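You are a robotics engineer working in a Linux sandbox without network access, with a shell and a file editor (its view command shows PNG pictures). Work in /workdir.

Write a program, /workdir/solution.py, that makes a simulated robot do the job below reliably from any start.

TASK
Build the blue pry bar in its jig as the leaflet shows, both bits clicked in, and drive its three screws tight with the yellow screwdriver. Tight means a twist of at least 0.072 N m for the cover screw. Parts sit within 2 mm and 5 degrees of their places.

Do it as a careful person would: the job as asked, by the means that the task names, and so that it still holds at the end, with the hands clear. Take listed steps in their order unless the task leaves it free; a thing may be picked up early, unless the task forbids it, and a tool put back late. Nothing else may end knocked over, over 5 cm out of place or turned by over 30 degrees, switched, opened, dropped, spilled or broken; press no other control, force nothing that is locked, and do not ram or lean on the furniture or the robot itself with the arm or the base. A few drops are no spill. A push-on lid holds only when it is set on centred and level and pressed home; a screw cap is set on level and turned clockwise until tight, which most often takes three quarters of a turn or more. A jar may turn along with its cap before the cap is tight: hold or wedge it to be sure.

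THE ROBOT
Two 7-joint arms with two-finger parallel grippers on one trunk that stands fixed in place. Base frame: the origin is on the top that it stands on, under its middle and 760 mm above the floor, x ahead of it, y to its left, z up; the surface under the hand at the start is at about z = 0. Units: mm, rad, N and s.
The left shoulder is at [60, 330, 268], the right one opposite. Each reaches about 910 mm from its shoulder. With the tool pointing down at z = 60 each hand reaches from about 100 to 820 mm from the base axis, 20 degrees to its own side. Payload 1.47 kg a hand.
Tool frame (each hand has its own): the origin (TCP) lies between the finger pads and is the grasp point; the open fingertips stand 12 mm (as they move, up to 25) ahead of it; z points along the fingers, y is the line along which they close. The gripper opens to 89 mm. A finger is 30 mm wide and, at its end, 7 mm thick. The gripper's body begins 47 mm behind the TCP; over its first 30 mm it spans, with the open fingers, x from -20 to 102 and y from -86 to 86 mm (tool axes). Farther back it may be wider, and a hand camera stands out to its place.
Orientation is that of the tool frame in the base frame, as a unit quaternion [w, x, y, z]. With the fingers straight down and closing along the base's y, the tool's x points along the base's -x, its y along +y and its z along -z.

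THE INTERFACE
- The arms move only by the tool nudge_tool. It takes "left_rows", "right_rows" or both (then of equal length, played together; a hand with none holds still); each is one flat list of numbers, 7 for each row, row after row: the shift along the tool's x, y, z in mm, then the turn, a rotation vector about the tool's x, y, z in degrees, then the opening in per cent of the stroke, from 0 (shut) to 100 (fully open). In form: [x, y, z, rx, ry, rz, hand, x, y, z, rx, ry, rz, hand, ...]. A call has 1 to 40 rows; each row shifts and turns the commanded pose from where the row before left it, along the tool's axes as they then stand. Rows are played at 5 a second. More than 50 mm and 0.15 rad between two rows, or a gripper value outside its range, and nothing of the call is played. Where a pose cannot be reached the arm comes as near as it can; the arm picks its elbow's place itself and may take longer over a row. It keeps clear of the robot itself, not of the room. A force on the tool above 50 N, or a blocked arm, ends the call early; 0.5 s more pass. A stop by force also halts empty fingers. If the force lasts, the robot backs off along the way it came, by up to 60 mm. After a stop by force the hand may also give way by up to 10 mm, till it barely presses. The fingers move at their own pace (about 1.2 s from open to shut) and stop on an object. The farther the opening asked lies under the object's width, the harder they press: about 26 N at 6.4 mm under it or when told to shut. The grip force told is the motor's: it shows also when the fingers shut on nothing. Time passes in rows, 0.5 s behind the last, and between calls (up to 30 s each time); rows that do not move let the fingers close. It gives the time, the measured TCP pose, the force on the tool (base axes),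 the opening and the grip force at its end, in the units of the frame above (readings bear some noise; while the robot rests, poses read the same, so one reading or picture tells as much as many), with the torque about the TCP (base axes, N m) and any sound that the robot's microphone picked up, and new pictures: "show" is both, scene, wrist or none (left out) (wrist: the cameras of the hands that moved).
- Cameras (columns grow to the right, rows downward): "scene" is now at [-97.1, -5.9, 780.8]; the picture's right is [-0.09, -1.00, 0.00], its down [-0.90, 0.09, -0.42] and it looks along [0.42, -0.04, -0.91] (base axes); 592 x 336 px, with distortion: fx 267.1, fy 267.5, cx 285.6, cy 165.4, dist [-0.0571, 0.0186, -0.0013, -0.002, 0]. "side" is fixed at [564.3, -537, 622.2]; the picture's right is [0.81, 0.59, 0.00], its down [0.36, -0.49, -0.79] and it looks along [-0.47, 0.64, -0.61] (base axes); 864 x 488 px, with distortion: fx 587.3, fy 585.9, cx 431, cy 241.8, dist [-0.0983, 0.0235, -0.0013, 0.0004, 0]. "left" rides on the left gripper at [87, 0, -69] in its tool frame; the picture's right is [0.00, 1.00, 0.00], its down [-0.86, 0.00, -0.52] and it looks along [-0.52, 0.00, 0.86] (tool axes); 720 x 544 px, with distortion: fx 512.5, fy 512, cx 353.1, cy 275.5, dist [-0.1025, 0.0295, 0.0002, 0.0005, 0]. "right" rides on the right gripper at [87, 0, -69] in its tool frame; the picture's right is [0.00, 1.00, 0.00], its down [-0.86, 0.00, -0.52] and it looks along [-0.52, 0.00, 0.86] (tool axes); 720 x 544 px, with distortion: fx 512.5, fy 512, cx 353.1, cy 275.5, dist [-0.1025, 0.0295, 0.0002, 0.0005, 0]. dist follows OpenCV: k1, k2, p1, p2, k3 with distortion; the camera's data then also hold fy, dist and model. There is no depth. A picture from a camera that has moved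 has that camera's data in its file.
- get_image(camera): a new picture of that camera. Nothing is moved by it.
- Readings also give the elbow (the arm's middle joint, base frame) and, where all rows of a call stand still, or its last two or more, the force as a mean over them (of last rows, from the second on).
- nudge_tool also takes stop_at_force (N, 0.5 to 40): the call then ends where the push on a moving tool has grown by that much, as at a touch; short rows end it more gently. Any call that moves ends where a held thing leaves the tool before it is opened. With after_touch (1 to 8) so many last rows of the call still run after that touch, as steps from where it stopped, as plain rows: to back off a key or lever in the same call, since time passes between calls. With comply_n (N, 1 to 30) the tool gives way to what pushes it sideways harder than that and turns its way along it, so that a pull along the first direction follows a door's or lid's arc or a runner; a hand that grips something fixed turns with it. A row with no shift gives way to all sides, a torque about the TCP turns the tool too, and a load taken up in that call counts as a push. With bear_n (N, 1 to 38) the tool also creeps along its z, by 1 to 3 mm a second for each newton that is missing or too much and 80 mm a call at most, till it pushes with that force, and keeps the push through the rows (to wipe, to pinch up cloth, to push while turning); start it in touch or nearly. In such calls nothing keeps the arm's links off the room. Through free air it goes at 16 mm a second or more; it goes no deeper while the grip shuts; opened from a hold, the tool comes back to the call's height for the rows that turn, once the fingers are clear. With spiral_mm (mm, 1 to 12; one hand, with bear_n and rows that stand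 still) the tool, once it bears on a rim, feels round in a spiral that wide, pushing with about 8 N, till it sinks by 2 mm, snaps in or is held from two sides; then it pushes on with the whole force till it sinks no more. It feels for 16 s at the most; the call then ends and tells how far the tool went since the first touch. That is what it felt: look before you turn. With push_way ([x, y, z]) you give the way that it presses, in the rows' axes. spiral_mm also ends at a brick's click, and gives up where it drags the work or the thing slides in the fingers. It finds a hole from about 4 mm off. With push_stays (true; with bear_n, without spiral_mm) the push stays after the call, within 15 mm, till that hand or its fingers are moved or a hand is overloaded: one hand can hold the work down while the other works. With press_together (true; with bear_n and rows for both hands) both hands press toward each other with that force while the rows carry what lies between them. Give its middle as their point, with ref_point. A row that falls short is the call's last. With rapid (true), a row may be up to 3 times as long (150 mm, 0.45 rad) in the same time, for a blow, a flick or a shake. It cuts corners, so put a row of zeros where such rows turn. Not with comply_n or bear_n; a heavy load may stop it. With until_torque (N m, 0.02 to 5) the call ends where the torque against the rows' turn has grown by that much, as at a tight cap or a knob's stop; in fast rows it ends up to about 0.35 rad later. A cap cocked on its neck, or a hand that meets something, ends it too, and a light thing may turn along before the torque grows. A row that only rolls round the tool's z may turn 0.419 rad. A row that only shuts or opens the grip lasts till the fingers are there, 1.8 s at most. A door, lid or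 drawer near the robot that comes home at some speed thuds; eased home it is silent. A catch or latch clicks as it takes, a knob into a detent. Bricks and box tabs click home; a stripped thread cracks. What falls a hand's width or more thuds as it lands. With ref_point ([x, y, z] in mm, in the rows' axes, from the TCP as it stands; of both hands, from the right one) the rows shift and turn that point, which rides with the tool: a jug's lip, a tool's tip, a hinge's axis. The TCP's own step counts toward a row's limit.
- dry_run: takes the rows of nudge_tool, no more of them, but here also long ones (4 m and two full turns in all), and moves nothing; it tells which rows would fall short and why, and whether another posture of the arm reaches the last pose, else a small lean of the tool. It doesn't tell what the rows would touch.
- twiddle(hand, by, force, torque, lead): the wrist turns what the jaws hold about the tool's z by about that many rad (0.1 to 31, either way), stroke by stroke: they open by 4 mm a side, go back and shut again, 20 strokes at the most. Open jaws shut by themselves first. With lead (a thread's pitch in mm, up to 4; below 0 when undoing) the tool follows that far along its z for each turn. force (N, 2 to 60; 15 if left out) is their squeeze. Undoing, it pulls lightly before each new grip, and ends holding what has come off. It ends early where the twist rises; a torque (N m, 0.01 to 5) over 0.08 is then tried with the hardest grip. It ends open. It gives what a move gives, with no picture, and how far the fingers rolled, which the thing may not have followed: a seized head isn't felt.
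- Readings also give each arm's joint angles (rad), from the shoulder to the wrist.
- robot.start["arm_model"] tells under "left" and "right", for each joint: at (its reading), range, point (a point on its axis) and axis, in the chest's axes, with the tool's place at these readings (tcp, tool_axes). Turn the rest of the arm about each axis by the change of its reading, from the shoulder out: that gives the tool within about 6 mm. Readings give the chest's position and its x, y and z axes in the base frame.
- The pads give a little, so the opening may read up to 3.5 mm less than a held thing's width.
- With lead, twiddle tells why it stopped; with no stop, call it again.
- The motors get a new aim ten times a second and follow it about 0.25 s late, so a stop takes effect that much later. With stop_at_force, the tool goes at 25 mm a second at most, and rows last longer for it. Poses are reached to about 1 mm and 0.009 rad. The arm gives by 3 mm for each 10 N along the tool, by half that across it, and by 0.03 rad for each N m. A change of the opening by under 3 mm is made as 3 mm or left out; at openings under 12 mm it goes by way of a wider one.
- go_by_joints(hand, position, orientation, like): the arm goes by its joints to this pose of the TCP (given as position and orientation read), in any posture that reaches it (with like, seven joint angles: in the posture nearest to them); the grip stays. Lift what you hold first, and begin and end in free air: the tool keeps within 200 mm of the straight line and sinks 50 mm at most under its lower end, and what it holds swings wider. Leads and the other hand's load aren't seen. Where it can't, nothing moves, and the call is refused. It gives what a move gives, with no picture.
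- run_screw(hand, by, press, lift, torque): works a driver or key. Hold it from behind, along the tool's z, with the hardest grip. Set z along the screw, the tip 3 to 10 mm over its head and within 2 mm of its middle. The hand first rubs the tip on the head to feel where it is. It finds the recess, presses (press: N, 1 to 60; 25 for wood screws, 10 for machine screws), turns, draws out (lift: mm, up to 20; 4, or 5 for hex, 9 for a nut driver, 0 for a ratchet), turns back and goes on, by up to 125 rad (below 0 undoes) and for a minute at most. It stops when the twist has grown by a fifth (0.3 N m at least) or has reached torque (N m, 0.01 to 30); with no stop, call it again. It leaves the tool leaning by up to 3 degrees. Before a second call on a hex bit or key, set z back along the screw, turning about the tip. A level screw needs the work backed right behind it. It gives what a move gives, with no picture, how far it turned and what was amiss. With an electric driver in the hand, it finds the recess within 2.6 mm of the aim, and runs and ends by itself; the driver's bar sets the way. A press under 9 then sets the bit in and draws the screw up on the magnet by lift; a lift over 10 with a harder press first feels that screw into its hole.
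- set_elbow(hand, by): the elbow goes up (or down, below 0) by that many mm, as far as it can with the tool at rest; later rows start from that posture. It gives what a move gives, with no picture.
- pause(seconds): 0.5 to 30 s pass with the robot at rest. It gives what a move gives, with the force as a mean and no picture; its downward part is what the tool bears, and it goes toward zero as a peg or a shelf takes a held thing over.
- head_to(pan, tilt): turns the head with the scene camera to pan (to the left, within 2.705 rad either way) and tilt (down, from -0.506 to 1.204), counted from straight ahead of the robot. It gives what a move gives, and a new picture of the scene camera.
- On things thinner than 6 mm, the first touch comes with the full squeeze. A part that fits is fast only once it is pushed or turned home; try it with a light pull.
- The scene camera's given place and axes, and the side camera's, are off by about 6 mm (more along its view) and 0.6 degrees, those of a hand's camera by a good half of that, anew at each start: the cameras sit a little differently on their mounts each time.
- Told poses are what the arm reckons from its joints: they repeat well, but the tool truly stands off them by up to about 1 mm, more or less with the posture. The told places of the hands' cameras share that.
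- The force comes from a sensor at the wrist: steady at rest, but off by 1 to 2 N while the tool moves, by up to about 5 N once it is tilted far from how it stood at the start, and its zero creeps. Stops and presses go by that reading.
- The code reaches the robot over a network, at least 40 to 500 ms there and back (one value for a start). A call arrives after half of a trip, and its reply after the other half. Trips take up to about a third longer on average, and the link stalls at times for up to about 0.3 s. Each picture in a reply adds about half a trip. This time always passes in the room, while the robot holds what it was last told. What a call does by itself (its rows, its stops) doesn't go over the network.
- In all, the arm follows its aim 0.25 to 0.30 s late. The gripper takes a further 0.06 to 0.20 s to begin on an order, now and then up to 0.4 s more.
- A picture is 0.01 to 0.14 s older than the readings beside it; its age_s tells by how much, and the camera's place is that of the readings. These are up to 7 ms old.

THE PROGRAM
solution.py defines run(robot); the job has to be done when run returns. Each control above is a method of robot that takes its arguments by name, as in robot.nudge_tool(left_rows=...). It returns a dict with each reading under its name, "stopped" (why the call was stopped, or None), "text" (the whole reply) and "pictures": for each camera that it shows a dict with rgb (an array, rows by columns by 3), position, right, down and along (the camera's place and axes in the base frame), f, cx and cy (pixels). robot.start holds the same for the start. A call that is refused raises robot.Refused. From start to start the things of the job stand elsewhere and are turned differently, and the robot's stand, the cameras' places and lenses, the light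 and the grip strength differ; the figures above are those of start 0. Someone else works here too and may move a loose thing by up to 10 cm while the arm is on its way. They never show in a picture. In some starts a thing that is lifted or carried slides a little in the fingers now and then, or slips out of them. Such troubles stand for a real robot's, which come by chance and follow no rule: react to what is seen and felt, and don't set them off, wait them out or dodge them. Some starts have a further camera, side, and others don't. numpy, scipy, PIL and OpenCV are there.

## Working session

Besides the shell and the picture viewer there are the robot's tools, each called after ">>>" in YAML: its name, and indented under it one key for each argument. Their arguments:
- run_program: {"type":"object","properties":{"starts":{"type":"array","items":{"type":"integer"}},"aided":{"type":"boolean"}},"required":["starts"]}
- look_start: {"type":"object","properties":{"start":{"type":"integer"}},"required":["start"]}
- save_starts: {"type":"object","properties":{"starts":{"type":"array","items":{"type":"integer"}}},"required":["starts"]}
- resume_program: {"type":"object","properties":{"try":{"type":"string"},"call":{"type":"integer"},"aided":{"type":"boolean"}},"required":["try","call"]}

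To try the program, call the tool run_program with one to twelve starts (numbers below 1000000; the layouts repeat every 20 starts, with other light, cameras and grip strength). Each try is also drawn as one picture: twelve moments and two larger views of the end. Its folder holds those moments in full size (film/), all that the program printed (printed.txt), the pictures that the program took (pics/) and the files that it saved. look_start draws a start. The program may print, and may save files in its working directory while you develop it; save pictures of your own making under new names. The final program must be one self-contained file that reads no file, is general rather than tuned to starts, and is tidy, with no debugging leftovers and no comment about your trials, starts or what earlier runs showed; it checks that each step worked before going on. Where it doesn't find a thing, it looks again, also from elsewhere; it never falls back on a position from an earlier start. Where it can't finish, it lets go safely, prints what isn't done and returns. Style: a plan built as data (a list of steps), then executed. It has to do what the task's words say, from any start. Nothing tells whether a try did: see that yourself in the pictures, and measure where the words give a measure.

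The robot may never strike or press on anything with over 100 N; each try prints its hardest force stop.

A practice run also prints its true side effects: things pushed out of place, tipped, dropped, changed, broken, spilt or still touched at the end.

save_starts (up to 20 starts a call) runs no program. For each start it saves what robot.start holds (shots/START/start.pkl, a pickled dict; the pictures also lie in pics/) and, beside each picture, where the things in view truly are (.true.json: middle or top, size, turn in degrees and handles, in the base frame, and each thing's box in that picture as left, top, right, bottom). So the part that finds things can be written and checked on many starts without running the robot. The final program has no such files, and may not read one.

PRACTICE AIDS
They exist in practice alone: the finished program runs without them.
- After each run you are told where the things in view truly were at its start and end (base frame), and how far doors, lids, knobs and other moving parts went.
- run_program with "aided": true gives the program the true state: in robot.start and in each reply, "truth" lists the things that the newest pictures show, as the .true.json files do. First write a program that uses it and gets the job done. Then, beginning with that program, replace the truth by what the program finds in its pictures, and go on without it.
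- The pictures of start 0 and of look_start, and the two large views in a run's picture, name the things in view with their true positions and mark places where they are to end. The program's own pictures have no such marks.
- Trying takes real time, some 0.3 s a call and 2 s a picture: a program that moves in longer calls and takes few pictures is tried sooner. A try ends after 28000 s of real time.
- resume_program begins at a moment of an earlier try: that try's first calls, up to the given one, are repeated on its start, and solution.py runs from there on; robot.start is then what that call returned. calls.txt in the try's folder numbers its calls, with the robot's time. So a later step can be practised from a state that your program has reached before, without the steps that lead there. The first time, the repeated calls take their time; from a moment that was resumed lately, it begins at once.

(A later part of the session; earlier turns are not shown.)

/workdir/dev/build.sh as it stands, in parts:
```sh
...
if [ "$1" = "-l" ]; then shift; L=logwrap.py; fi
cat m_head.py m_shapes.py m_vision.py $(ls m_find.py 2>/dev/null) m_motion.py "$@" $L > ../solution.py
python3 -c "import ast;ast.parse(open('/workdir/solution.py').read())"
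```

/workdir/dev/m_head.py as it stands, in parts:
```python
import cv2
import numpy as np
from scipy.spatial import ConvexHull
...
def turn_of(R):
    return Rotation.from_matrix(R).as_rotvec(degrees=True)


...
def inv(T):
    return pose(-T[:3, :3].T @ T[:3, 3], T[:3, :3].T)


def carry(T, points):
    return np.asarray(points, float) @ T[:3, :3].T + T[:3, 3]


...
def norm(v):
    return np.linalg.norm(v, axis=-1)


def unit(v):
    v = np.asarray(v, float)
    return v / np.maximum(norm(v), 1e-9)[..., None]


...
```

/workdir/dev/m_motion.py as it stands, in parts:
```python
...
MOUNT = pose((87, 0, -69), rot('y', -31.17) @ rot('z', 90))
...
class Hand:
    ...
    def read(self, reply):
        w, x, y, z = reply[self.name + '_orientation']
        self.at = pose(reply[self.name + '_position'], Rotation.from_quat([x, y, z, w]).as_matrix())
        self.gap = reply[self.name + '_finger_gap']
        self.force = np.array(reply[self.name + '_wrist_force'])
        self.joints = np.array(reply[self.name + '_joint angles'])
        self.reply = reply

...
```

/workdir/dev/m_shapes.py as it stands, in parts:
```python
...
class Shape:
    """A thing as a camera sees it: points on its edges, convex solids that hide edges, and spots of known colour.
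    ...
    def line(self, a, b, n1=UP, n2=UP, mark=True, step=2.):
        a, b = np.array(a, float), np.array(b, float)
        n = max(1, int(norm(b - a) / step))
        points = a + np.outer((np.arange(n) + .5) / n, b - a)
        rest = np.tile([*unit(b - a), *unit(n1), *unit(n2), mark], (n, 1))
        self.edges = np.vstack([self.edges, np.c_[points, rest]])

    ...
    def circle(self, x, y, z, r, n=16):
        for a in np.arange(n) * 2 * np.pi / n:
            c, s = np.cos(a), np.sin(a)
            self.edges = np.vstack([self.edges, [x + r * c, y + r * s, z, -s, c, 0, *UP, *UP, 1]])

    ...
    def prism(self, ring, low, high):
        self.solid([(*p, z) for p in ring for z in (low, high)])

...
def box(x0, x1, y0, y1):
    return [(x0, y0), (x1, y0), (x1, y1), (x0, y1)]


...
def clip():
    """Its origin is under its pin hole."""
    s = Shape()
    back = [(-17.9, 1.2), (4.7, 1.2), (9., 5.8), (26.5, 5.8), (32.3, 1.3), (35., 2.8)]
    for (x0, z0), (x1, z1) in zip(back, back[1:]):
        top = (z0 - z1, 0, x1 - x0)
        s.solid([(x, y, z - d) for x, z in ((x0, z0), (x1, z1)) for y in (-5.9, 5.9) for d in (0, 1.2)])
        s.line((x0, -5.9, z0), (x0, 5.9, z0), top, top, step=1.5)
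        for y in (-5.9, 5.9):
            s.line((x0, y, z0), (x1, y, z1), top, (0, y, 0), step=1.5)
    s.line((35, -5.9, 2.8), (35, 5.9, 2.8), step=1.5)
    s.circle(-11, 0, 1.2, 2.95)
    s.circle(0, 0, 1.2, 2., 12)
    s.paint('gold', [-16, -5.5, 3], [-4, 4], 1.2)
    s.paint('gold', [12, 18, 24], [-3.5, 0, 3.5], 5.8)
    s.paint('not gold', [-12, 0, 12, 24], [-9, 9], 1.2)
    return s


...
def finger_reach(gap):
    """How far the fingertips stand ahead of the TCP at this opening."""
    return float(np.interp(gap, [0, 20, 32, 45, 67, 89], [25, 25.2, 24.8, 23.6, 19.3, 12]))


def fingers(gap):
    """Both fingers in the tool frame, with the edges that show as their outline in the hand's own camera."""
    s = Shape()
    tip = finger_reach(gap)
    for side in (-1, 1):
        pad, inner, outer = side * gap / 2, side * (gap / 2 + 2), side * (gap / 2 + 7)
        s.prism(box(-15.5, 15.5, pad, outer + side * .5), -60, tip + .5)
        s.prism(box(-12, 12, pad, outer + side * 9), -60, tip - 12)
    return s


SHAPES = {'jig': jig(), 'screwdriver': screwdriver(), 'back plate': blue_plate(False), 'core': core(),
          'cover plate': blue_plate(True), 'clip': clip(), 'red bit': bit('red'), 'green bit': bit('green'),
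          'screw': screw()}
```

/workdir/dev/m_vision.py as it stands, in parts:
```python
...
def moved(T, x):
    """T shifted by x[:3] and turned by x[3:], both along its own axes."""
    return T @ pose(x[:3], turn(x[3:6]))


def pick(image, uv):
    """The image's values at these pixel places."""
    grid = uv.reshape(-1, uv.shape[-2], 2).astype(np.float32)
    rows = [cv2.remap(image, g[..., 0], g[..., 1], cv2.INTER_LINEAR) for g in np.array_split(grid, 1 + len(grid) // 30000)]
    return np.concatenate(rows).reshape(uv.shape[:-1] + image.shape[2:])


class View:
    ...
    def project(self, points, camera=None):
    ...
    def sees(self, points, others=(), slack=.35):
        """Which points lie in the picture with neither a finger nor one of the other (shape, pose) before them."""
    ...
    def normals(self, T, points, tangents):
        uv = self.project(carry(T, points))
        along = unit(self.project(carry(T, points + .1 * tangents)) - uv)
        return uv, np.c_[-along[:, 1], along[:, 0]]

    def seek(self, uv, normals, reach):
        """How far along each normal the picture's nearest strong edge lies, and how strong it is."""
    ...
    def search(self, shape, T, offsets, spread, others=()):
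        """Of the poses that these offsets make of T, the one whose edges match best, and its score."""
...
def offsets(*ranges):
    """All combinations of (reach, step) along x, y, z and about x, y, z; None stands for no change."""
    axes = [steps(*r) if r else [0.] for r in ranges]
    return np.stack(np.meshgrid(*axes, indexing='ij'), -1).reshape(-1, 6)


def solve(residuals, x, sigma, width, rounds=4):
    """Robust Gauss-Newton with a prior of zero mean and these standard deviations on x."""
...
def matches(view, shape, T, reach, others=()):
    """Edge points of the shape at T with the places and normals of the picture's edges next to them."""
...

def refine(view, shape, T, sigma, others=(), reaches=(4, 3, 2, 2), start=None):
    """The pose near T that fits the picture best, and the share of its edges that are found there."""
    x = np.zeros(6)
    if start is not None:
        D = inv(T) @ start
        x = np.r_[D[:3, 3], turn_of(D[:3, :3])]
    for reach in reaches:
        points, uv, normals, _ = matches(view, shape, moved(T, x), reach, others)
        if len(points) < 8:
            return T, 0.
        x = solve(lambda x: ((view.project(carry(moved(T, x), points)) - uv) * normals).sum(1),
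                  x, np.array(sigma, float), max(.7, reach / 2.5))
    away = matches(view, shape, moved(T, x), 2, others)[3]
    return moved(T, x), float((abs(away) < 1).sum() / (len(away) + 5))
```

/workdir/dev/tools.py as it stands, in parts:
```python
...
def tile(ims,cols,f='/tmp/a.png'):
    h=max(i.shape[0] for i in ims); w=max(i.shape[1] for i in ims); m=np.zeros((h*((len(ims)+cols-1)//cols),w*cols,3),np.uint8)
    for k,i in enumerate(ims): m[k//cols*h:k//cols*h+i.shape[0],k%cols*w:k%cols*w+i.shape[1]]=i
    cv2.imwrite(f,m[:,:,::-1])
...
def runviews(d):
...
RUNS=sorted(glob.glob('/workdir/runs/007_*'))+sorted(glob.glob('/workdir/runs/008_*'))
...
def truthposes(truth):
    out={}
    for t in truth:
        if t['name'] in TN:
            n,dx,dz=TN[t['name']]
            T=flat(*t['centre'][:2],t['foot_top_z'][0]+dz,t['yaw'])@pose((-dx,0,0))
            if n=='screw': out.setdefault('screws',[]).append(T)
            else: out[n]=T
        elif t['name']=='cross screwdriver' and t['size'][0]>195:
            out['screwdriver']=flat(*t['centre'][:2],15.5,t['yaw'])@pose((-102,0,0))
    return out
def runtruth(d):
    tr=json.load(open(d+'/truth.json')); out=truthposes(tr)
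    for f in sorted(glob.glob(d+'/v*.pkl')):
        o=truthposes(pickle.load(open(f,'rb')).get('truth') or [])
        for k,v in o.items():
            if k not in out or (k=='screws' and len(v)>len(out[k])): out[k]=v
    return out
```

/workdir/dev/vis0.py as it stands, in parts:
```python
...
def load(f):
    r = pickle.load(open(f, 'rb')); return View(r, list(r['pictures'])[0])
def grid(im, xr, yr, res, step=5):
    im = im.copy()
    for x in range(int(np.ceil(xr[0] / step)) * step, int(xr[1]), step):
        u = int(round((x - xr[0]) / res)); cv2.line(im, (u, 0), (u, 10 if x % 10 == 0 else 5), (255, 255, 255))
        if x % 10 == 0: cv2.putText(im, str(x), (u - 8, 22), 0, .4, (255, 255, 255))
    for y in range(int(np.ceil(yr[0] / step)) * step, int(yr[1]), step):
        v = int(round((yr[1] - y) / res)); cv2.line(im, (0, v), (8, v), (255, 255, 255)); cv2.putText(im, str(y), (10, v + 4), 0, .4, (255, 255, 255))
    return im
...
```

```bash
cd /workdir; cat > /tmp/v.py <<'E'
exec(open('/workdir/dev/tools.py').read())
cal=pickle.load(open('dev/cal1.pkl','rb'))
ims=[]
for d,k in ((RUNS[4],0),(RUNS[0],7)):
    v=runviews(d)[k]; v.camera=v.tool@moved(MOUNT,cal[d,v.hand][0][:6])
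    im=cv2.resize((255*(v.rgb/255.)**.45).astype(np.uint8),None,fx=2.6,fy=2.6,interpolation=cv2.INTER_CUBIC)
    for s in (-1,1):
        for P,c in (([(15,s*44.45,12),(-15,s*44.45,12)],(255,0,0)),([(15,s*44.45,12),(15,s*44.45,-20)],(0,255,0)),([(15,s*51.45,12),(15,s*51.45,-20)],(0,0,255)),([(-15,s*44.45,12),(-15,s*44.45,-20)],(0,255,255))):
            P=np.linspace(*np.array(P,float),11)
            for u in v.project(carry(v.tool,P)): cv2.circle(im,tuple(int(x) for x in (u+.5)*2.6),2,c,-1)
    ims.append(im[940:])
tile(ims,1)
E
python3 /tmp/v.py
```

```text
(no output)
```

View /tmp/a.png

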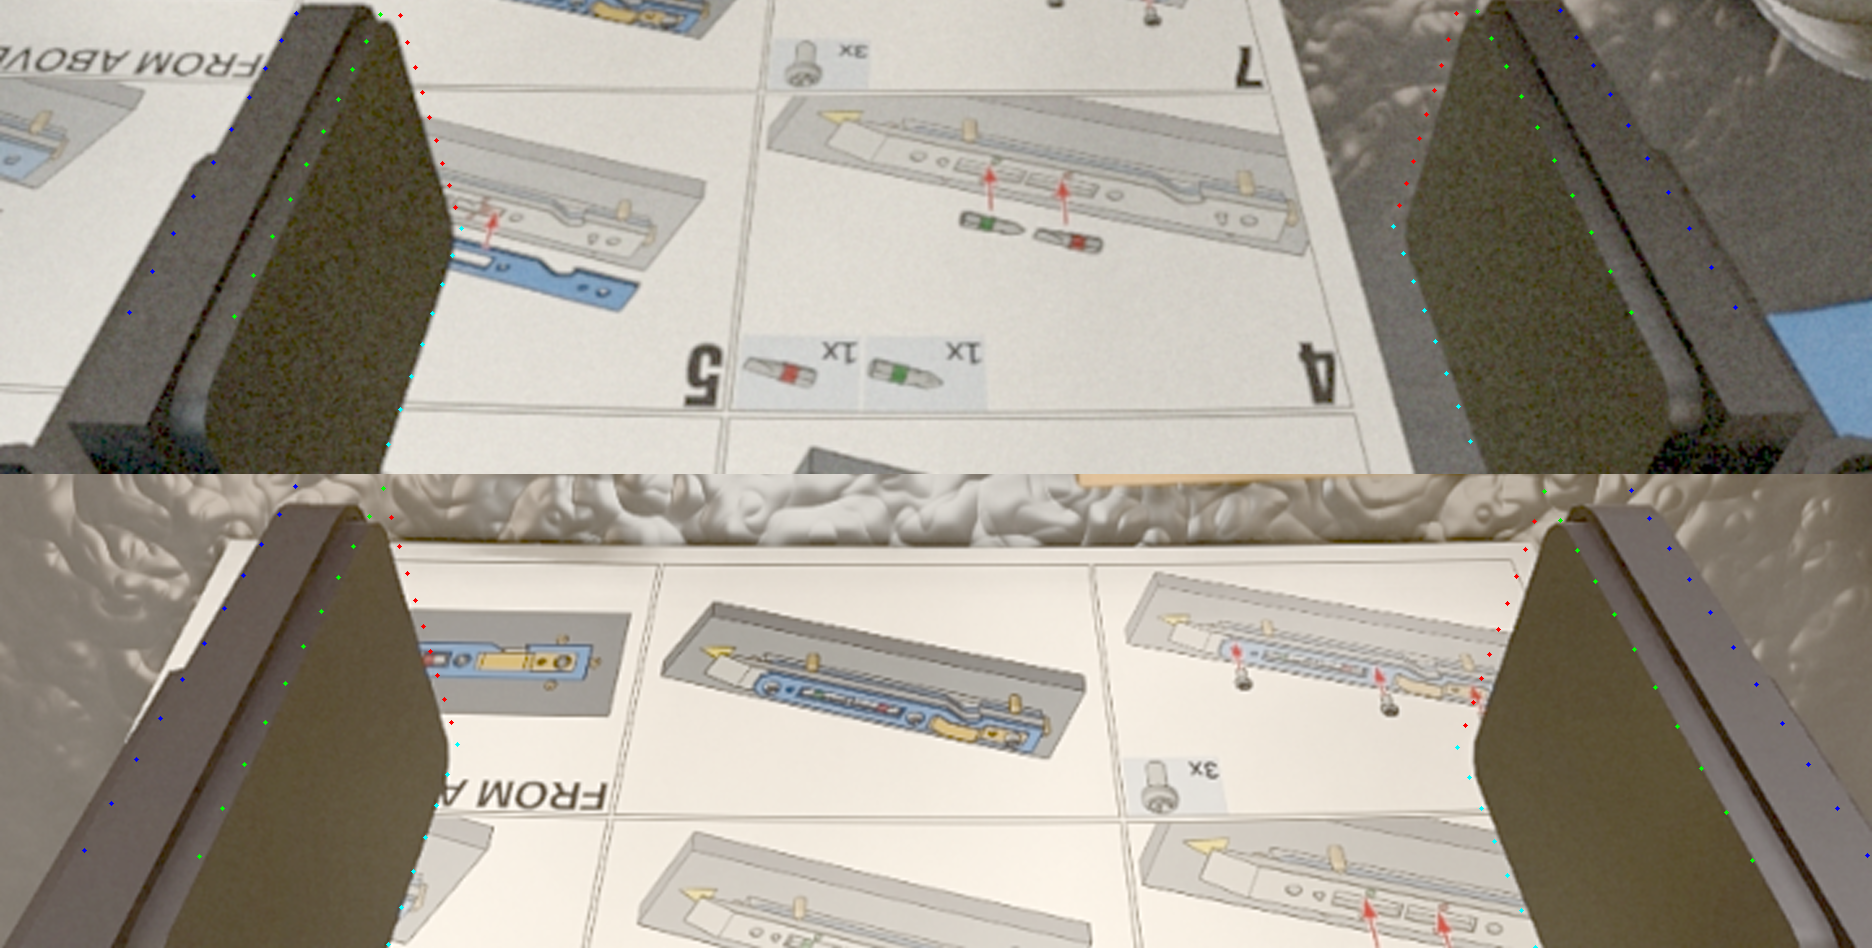

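```bash
cd /workdir; cat > dev/cal2.py <<'E'
exec(open('/workdir/dev/tools.py').read())
cal=pickle.load(open('/workdir/dev/cal1.pkl','rb'))
H=[]
for d in RUNS:
    V=runviews(d)
    for h in ('right','left'):
        vs=[v for v in V if v.hand==h]; v=vs[0]
        v.smooth=np.max([u.smooth for u in vs],0); v.tool=np.eye(4); v.mv=moved(MOUNT,cal[d,h][0][:6]); v.camera=v.mv; v.name=d[-7:]+h; v.reply=None
        H.append(v)
pickle.dump([(v.smooth.astype(np.uint8),) for v in H[:8]],open('/tmp/mx.pkl','wb'))
def lines(p):
    return [((-9,0,p[0]),(9,0,p[1])),((p[2],0,5),(p[3],0,-20)),((13,3,p[4]),(13,6,p[4])),((15,p[5],7),(15,p[6],-3)),((15,p[7],-10),(15,p[8],-24))]
def pts(p,gap):
    P=[];D=[];I=[]
    for s in (-1,1):
        for k,(a,b) in enumerate(lines(p)):
            a,b=np.array(a,float),np.array(b,float); n=[12,16,6,10,12][k]
            q=np.linspace(a,b,n); q[:,1]=s*(q[:,1]+gap/2); P.append(q); D.append(np.tile(unit(q[-1]-q[0]),(n,1))); I+= [k]*n
    return np.vstack(P),np.vstack(D),np.array(I)
p=np.array([11,11,-15,-15,12,7,7,8,8.])
for v in H: v.x=np.zeros(6)
for it,reach in enumerate((7,5,3,2,2)):
    for v in H:
        P,D,I=pts(p,v.gap); v.camera=moved(v.mv,v.x); uv,N=v.normals(np.eye(4),P,D); a,st=v.seek(uv,N,reach)
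        v.obs=(uv+N*a[:,None],N,(st>15)&((uv>5)&(uv<v.size-5)).all(1))
    def r1(v,p,x): return (((v.project(pts(p,v.gap)[0],moved(v.mv,x))-v.obs[0])*v.obs[1]).sum(1))[v.obs[2]]
    for k in range(6):
        p0=p.copy()
        dp=solve(lambda dp:np.concatenate([r1(v,p0+dp,v.x) for v in H]),np.zeros(9),np.full(9,5.),max(.5,reach/2),2); p=p0+dp
        for v in H: v.x=solve(lambda x:r1(v,p,x),v.x,np.array([1,1,1,.15,.15,.15]),max(.5,reach/2),2)
        # keep the mean correction at zero
        m=np.mean([v.x for v in H],0)
        for v in H: v.x=v.x-m
    print(p.round(2),m.round(2),np.median([np.median(abs(r1(v,p,v.x))) for v in H]).round(3))
X=np.array([v.x for v in H]); print('std',X.std(0).round(2),'left mean',X[1::2].mean(0).round(2))
P,D,I=pts(p,88.9)
R=np.full((len(H),len(P)),np.nan)
for i,v in enumerate(H): R[i,v.obs[2]]=r1(v,p,v.x)
np.set_printoptions(linewidth=200,suppress=True)
print(np.nanmedian(R,0).round(1))
print('shift at fingertips', np.array([carry(moved(v.mv,v.x)@inv(v.mv),[0,0,12])-[0,0,12] for v in H]).std(0).round(2))
ims=[]
for v in H[:4]+H[20:22]:
    v.camera=moved(v.mv,v.x); im=cv2.resize((255*(v.smooth/255.)**.6).astype(np.uint8),None,fx=1.3,fy=1.3,interpolation=cv2.INTER_CUBIC)
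    for u in v.project(pts(p,v.gap)[0]): cv2.circle(im,tuple(int(x) for x in (u+.5)*1.3),1,(255,0,0),-1)
    ims.append(im[450:])
tile(ims,2)
E
time python3 dev/cal2.py
```

```text
[ 10.28  10.31 -14.37 -14.41  12.45   7.51   7.51   8.41   8.55] [ 0.01 -0.   -0.   -0.    0.    0.  ] 0.372
[ 10.27  10.31 -14.35 -14.43  12.45   7.52   7.52   8.43   8.57] [ 0.02  0.   -0.   -0.    0.    0.  ] 0.311
[ 10.27  10.31 -14.34 -14.43  12.45   7.52   7.53   8.45   8.57] [ 0.02  0.   -0.   -0.    0.    0.  ] 0.276
[ 10.27  10.3  -14.34 -14.43  12.45   7.52   7.53   8.46   8.57] [ 0.02  0.   -0.   -0.    0.01  0.01] 0.261
[ 10.27  10.3  -14.34 -14.43  12.45   7.52   7.53   8.46   8.57] [ 0.02  0.   -0.   -0.    0.01  0.01] 0.246
std [0.29 0.36 0.25 0.02 0.02 0.03] left mean [ 0.02 -0.01 -0.08  0.    0.01  0.01]
[ 0.2  0.2  0.1  0.1  0.1  0.1  0.2  0.2  0.2  0.2  0.2  0.2 -0.2 -0.1 -0.1 -0.1 -0.1 -0.1 -0.2 -0.2 -0.2 -0.2 -0.2 -0.3 -0.2  nan  nan  nan  0.4  0.1 -0.  -0.1 -0.1 -0.1 -0.2 -0.2 -0.2 -0.1 -0.1
 -0.1 -0.1 -0.1 -0.1 -0.   0.1  0.  -0.   0.   0.   0.2  0.   0.   0.  -0.1 -0.   0.2  0.1  0.2  0.1  0.1  0.3  0.2  0.2  0.2  0.2  0.2  0.2  0.2 -0.1 -0.2 -0.2 -0.2 -0.2 -0.2 -0.1 -0.2 -0.2 -0.1
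 -0.1 -0.3 -0.5  nan  nan  nan -0.2  0.   0.1  0.1  0.1  0.1 -0.1 -0.1 -0.2 -0.1 -0.2 -0.1 -0.1 -0.1 -0.1 -0.1 -0.1  0.  -0.1 -0.   0.1  0.   0.   0.1 -0.  -0.   0.   0.1]
shift at fingertips [0.3  0.32 0.36]/workdir/dev/cal2.py:40: RuntimeWarning: All-NaN slice encountered
  print(np.nanmedian(R,0).round(1))

real	0m16.353s
user	0m16.174s
sys	0m0.364s
```

```bash
cd /workdir/dev; python3 - <<'E'
s=open('m_shapes.py').read()
old=s[s.index('def fingers(gap):'):s.index('SHAPES =')]
new='''def fingers(gap):
    """Both fingers in the tool frame, with the edges that show as their outline in the hand's own camera."""
    s = Shape()
    tip = finger_reach(gap)
    for side in (-1, 1):
        s.prism(box(-15.5, 15.5, side * gap / 2, side * (gap / 2 + 8)), -60, tip + .5)
        s.prism(box(-15.5, 15.5, side * gap / 2, side * (gap / 2 + 10)), -60, tip - 17)
        for ends in ([(-9, 0, -1.7), (9, 0, -1.7)], [(-14.35, 0, -7), (-14.43, 0, -32)], [(13, 3, .45), (13, 6, .45)],
                     [(15, 7.52, -5), (15, 7.52, -15)], [(15, 8.46, -22), (15, 8.57, -36)]):
            s.line(*[(x, side * (gap / 2 + y), tip + z) for x, y, z in ends], (1, 0, 0), (1, 0, 0), step=.8)
    return s


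'''
s=s.replace(old,new)
open('m_shapes.py','w').write(s)

s=open('m_vision.py').read()
old=s[s.index('def refine(view'):]
new='''def refine(views, shape, T, sigma, others=(), reaches=(4, 3, 2, 2), start=None):
    """The pose near T that fits the pictures best, and the share of its edges that the last one shows there."""
    x = np.zeros(6)
    if start is not None:
        D = inv(T) @ start
        x = np.r_[D[:3, 3], turn_of(D[:3, :3])]
    for reach in reaches:
        found = [(view, *matches(view, shape, moved(T, x), reach, others)[:3]) for view in views]
        if len(found[-1][1]) < 8:
            return T, 0.

        def residuals(x):
            at = moved(T, x)
            return np.concatenate([((view.project(carry(at, points)) - uv) * normals).sum(1)
                                   for view, points, uv, normals in found])
        x = solve(residuals, x, np.array(sigma, float), max(.7, reach / 2.5))
    away = matches(views[-1], shape, moved(T, x), 2, others)[3]
    return moved(T, x), float((abs(away) < 1).sum() / (len(away) + 5))


def calibrate(views):
    """The camera's true pose on its hand, from the outline of the open fingers, and how well that was seen."""
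    view = copy.copy(views[0])
    view.smooth, view.cache, view.blinds = np.max([v.smooth for v in views], 0), {}, []
    outline = fingers(view.gap)
    outline.solids = []
    T = view.search(outline, view.tool, offsets(*[(12, 1.2)] * 3, None, None, None), 4)[0]
    T, share = refine([view], outline, T, (5, 5, 5, .2, .2, .2), reaches=(6, 4, 3, 2, 2))
    return inv(T) @ view.camera, share
'''
s=s.replace(old,new)
open('m_vision.py','w').write(s)
s=open('m_head.py').read()
s=s.replace('import cv2\n','import copy\n\nimport cv2\n')
open('m_head.py','w').write(s)
E
cat > /tmp/v.py <<'E'
exec(open('/workdir/dev/tools.py').read())
cal=pickle.load(open('/workdir/dev/cal1.pkl','rb'))
A=[];B=[];out={}
for d in RUNS:
    V=runviews(d)
    for h in ('right','left'):
        vs=[v for v in V if v.hand==h]; mv=moved(MOUNT,cal[d,h][0][:6])
        M,q=calibrate(vs[:2]); M2,q2=calibrate(vs); out[d,h]=M2
        e=lambda M,N:np.r_[carry(M@inv(N),[0,0,23])-[0,0,23],turn_of((M@inv(N))[:3,:3])]
        A.append(e(M,mv));B.append(e(M,M2))
        if q<.8 or abs(A[-1]).max()>.9: print(d[-7:],h,round(q,2),round(q2,2),A[-1].round(2),B[-1].round(2))
print(np.mean(A,0).round(2),np.std(A,0).round(2),np.std(B,0).round(2))
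pickle.dump(out,open('/workdir/dev/mounts.pkl','wb'))
E
time python3 /tmp/v.py
```

```text
_start1 left 0.7 0.86 [-0.46  0.27 -0.34  0.2  -0.62  0.23] [-0.04  0.01 -0.01 -0.01 -0.01  0.01]
_start2 left 0.79 0.96 [ 0.27 -0.06  1.   -0.21 -0.33  0.08] [-0.03  0.02 -0.03 -0.03  0.    0.03]
_start3 left 0.79 0.79 [ 0.03 -0.11 -0.09 -0.02 -0.01 -0.  ] [ 0.01  0.01 -0.02  0.02 -0.01 -0.01]
_start4 left 0.57 0.74 [-0.2   0.08 -0.25  0.32 -0.05 -0.01] [ 0.09  0.05 -0.06  0.02 -0.02  0.02]
_start5 left 0.69 0.8 [ 0.49  0.32  0.31  0.38 -0.04  0.39] [ 0.14  0.07 -0.09  0.04 -0.01 -0.02]
_start6 left 0.68 0.77 [-0.04  0.08  0.09  0.16 -0.21  0.03] [ 0.11  0.07 -0.08  0.01 -0.    0.  ]
_start8 left 0.74 0.64 [ 0.19  0.22  0.39  0.29 -0.09 -0.2 ] [ 0.1   0.04 -0.04  0.05 -0.03 -0.02]
start30 left 0.78 0.84 [-0.5   1.8  -0.61 -0.09 -0.15  0.12] [ 0.03  0.04 -0.08 -0.02 -0.    0.01]
start32 left 0.92 0.96 [ 0.94 -0.08  0.13 -0.26 -0.3  -0.28] [ 0.    0.06 -0.14 -0.05  0.01  0.03]
start34 right 0.77 0.81 [-0.26  0.03  0.03 -0.09 -0.23 -0.01] [ 0.03 -0.01  0.   -0.   -0.   -0.01]
start36 left 0.9 0.97 [-0.21 -0.32 -0.93 -0.07 -0.   -0.02] [ 0.02  0.   -0.04  0.02 -0.02 -0.  ]
start37 right 0.8 0.77 [ 0.5   0.26  1.36  0.1  -0.34  0.18] [-0.02 -0.   -0.05  0.01  0.   -0.01]
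start38 right 0.75 0.7 [-0.24 -0.34  0.2  -0.15 -0.04 -0.08] [ 0.02 -0.01 -0.05  0.01 -0.01  0.  ]
start38 left 0.75 0.77 [ 0.16 -0.46 -0.17 -0.52 -0.2  -0.11] [-0.04  0.   -0.03 -0.02 -0.    0.01]
start39 left 0.8 0.83 [-0.23 -0.1  -0.38  0.02 -0.53  0.16] [ 0.08  0.01 -0.06  0.05 -0.01 -0.03]
[-0.05  0.05  0.03  0.01 -0.1   0.01] [0.3  0.34 0.39 0.21 0.2  0.18] [0.05 0.02 0.03 0.02 0.01 0.01]
real	0m25.114s
user	0m22.855s
sys	0m2.362s
```

```bash
cd /workdir; cat >> dev/tools.py <<'E'
def calviews(d):
    M=pickle.load(open('/workdir/dev/mounts.pkl','rb')); V=runviews(d)
    for v in V: v.camera=v.tool@M[d,v.hand]
    return V
E
cat > /tmp/v.py <<'E'
exec(open('/workdir/dev/tools.py').read())
import matplotlib; matplotlib.use('Agg'); import matplotlib.pyplot as plt
C={}
for d in RUNS:
    V=calviews(d); tr=runtruth(d)
    for h in ('right','left'):
        vs=[v for v in V if v.hand==h]
        px=np.vstack([v.smooth[:300:4,::4].reshape(-1,3) for v in vs[:2]])+4
        l=np.log(px); w=np.median(l-l.mean(1,keepdims=True),0)
        for v in vs:
            for n,T in tr.items():
                if n=='screws': continue
                S=SHAPES[n]
                if not v.sees(T[None,:3,3])[0]: continue
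                T1,sc=v.search(S,T,offsets((2,.5),(2,.5),None,None,None,(1,.5)),1)
                T1,q=refine([v],S,T1,[1,1,.5,.1,.1,1],reaches=(2,2))
                if q<.35: continue
                for c,P in S.spots:
                    if c.startswith('not'):
                        if c!='not gold': continue
                        c='wood'
                    P=carry(T1,P); P=P[v.sees(P)]
                    if not len(P): continue
                    l=np.log(pick(v.smooth,v.project(P)[None])[0]+4)-w
                    C.setdefault(c+(' '+n if c in('red','green','yellow') else ''),[]).append(l)
fig,ax=plt.subplots(1,2,figsize=(18,9))
for c,l in C.items():
    l=np.vstack(l); a=l[:,0]-l[:,1]; b=(l[:,0]+l[:,1])/2-l[:,2]
    k=np.random.permutation(len(l))[:1200]
    ax[0].plot(a[k],b[k],'.',ms=3,label=c); ax[1].plot(b[k],np.exp(l[k].mean(1)),'.',ms=3)
ax[0].legend(markerscale=5); ax[0].grid(); ax[1].grid(); plt.tight_layout(); plt.savefig('/tmp/a.png',dpi=85)
E
time python3 /tmp/v.py
```

```text
Traceback (most recent call last):
  File "/tmp/v.py", line 2, in <module>
    import matplotlib; matplotlib.use('Agg'); import matplotlib.pyplot as plt
    ^^^^^^^^^^^^^^^^^
ModuleNotFoundError: No module named 'matplotlib'

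real	0m0.443s
user	0m0.609s
sys	0m0.031s
```

```bash
cd /workdir; cat >> dev/tools.py <<'E'
def scatter(sets,xr,yr,size=(700,600),grid=.5):
    im=np.full((size[1],size[0],3),255,np.uint8); f=lambda x,y:(int((x-xr[0])/(xr[1]-xr[0])*size[0]),int((yr[1]-y)/(yr[1]-yr[0])*size[1]))
    for x in np.arange(np.ceil(xr[0]/grid)*grid,xr[1],grid): cv2.line(im,f(x,yr[0]),f(x,yr[1]),(220,220,220)); cv2.putText(im,'%.1f'%x,f(x,yr[0]+.02),0,.4,(0,0,0))
    for y in np.arange(np.ceil(yr[0]/grid)*grid,yr[1],grid): cv2.line(im,f(xr[0],y),f(xr[1],y),(220,220,220)); cv2.putText(im,'%.1f'%y,f(xr[0],y),0,.4,(0,0,0))
    cols=[(255,0,0),(0,160,0),(0,0,255),(255,160,0),(160,0,200),(0,190,190),(120,70,0),(255,0,200),(0,0,0),(150,150,150),(140,220,0)]
    for k,(n,(x,y)) in enumerate(sets.items()):
        for a,b in zip(x,y): cv2.circle(im,f(a,b),1,cols[k%11],-1)
        cv2.putText(im,n,(40,16+15*k),0,.5,cols[k%11])
    return im
E
python3 - <<'E'
s=open('/tmp/v.py').read()
s=s.replace("import matplotlib; matplotlib.use('Agg'); import matplotlib.pyplot as plt\n","")
s=s[:s.index('fig,ax')]+'''
pickle.dump(C,open('/tmp/C.pkl','wb'))
A={};B={}
for c,l in C.items():
    l=np.vstack(l); l=l[np.random.permutation(len(l))[:900]]; a=l[:,0]-l[:,1]; b=(l[:,0]+l[:,1])/2-l[:,2]
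    A[c]=(a,b); B[c]=(l.mean(1),b)
tile([scatter(A,(-1.6,2.2),(-1.5,2.6)),scatter(B,(2.5,5.8),(-1.5,2.6))],2)
'''
open('/tmp/v.py','w').write(s)
E
time python3 /tmp/v.py
```

```text
real	0m31.574s
user	0m31.342s
sys	0m0.387s
```

View /tmp/a.png

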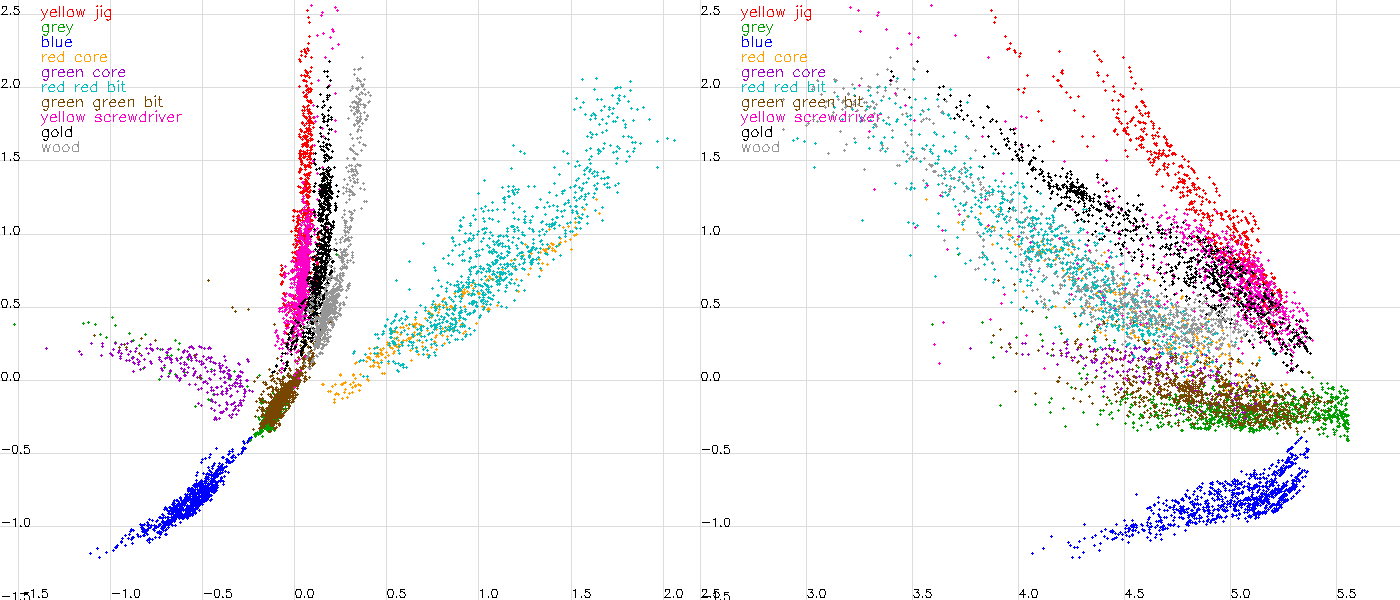

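```bash
cd /workdir; python3 - <<'E'
s=open('dev/tools.py').read()
s=s.replace("t['foot_top_z'][0]+dz,t['yaw'])","t['foot_top_z'][0]+dz,t['yaw']+180*(n=='green bit'))")
open('dev/tools.py','w').write(s)
E
cat > /tmp/v.py <<'E'
exec(open('/workdir/dev/tools.py').read())
ims=[]
def crop(v,p,mm=14,out=118):
    u=v.project(np.array([p]))[0]; r=mm*512/norm(p-v.camera[:3,3])
    M=np.array([[out/2/r,0,out/2-u[0]*out/2/r],[0,out/2/r,out/2-u[1]*out/2/r]])
    return cv2.warpAffine(v.rgb,M,(out,out),flags=cv2.INTER_CUBIC)
for d in [RUNS[i] for i in (0,2,4,9,10,14,15,16)]:
    V=calviews(d); tr=runtruth(d); sc=sorted(tr['screws'],key=lambda T:T[2,3]); row=[]
    for T in (sc[0],sc[-1]):
        p=T[:3,3]+[0,0,13]; k=[crop(v,p) for v in V if v.sees(p[None])[0]][:8]
        row+=k+[np.zeros((118,118,3),np.uint8)]*(8-len(k))
    ims+=row
tile(ims,16)
E
python3 /tmp/v.py
```

```text
(no output)
```

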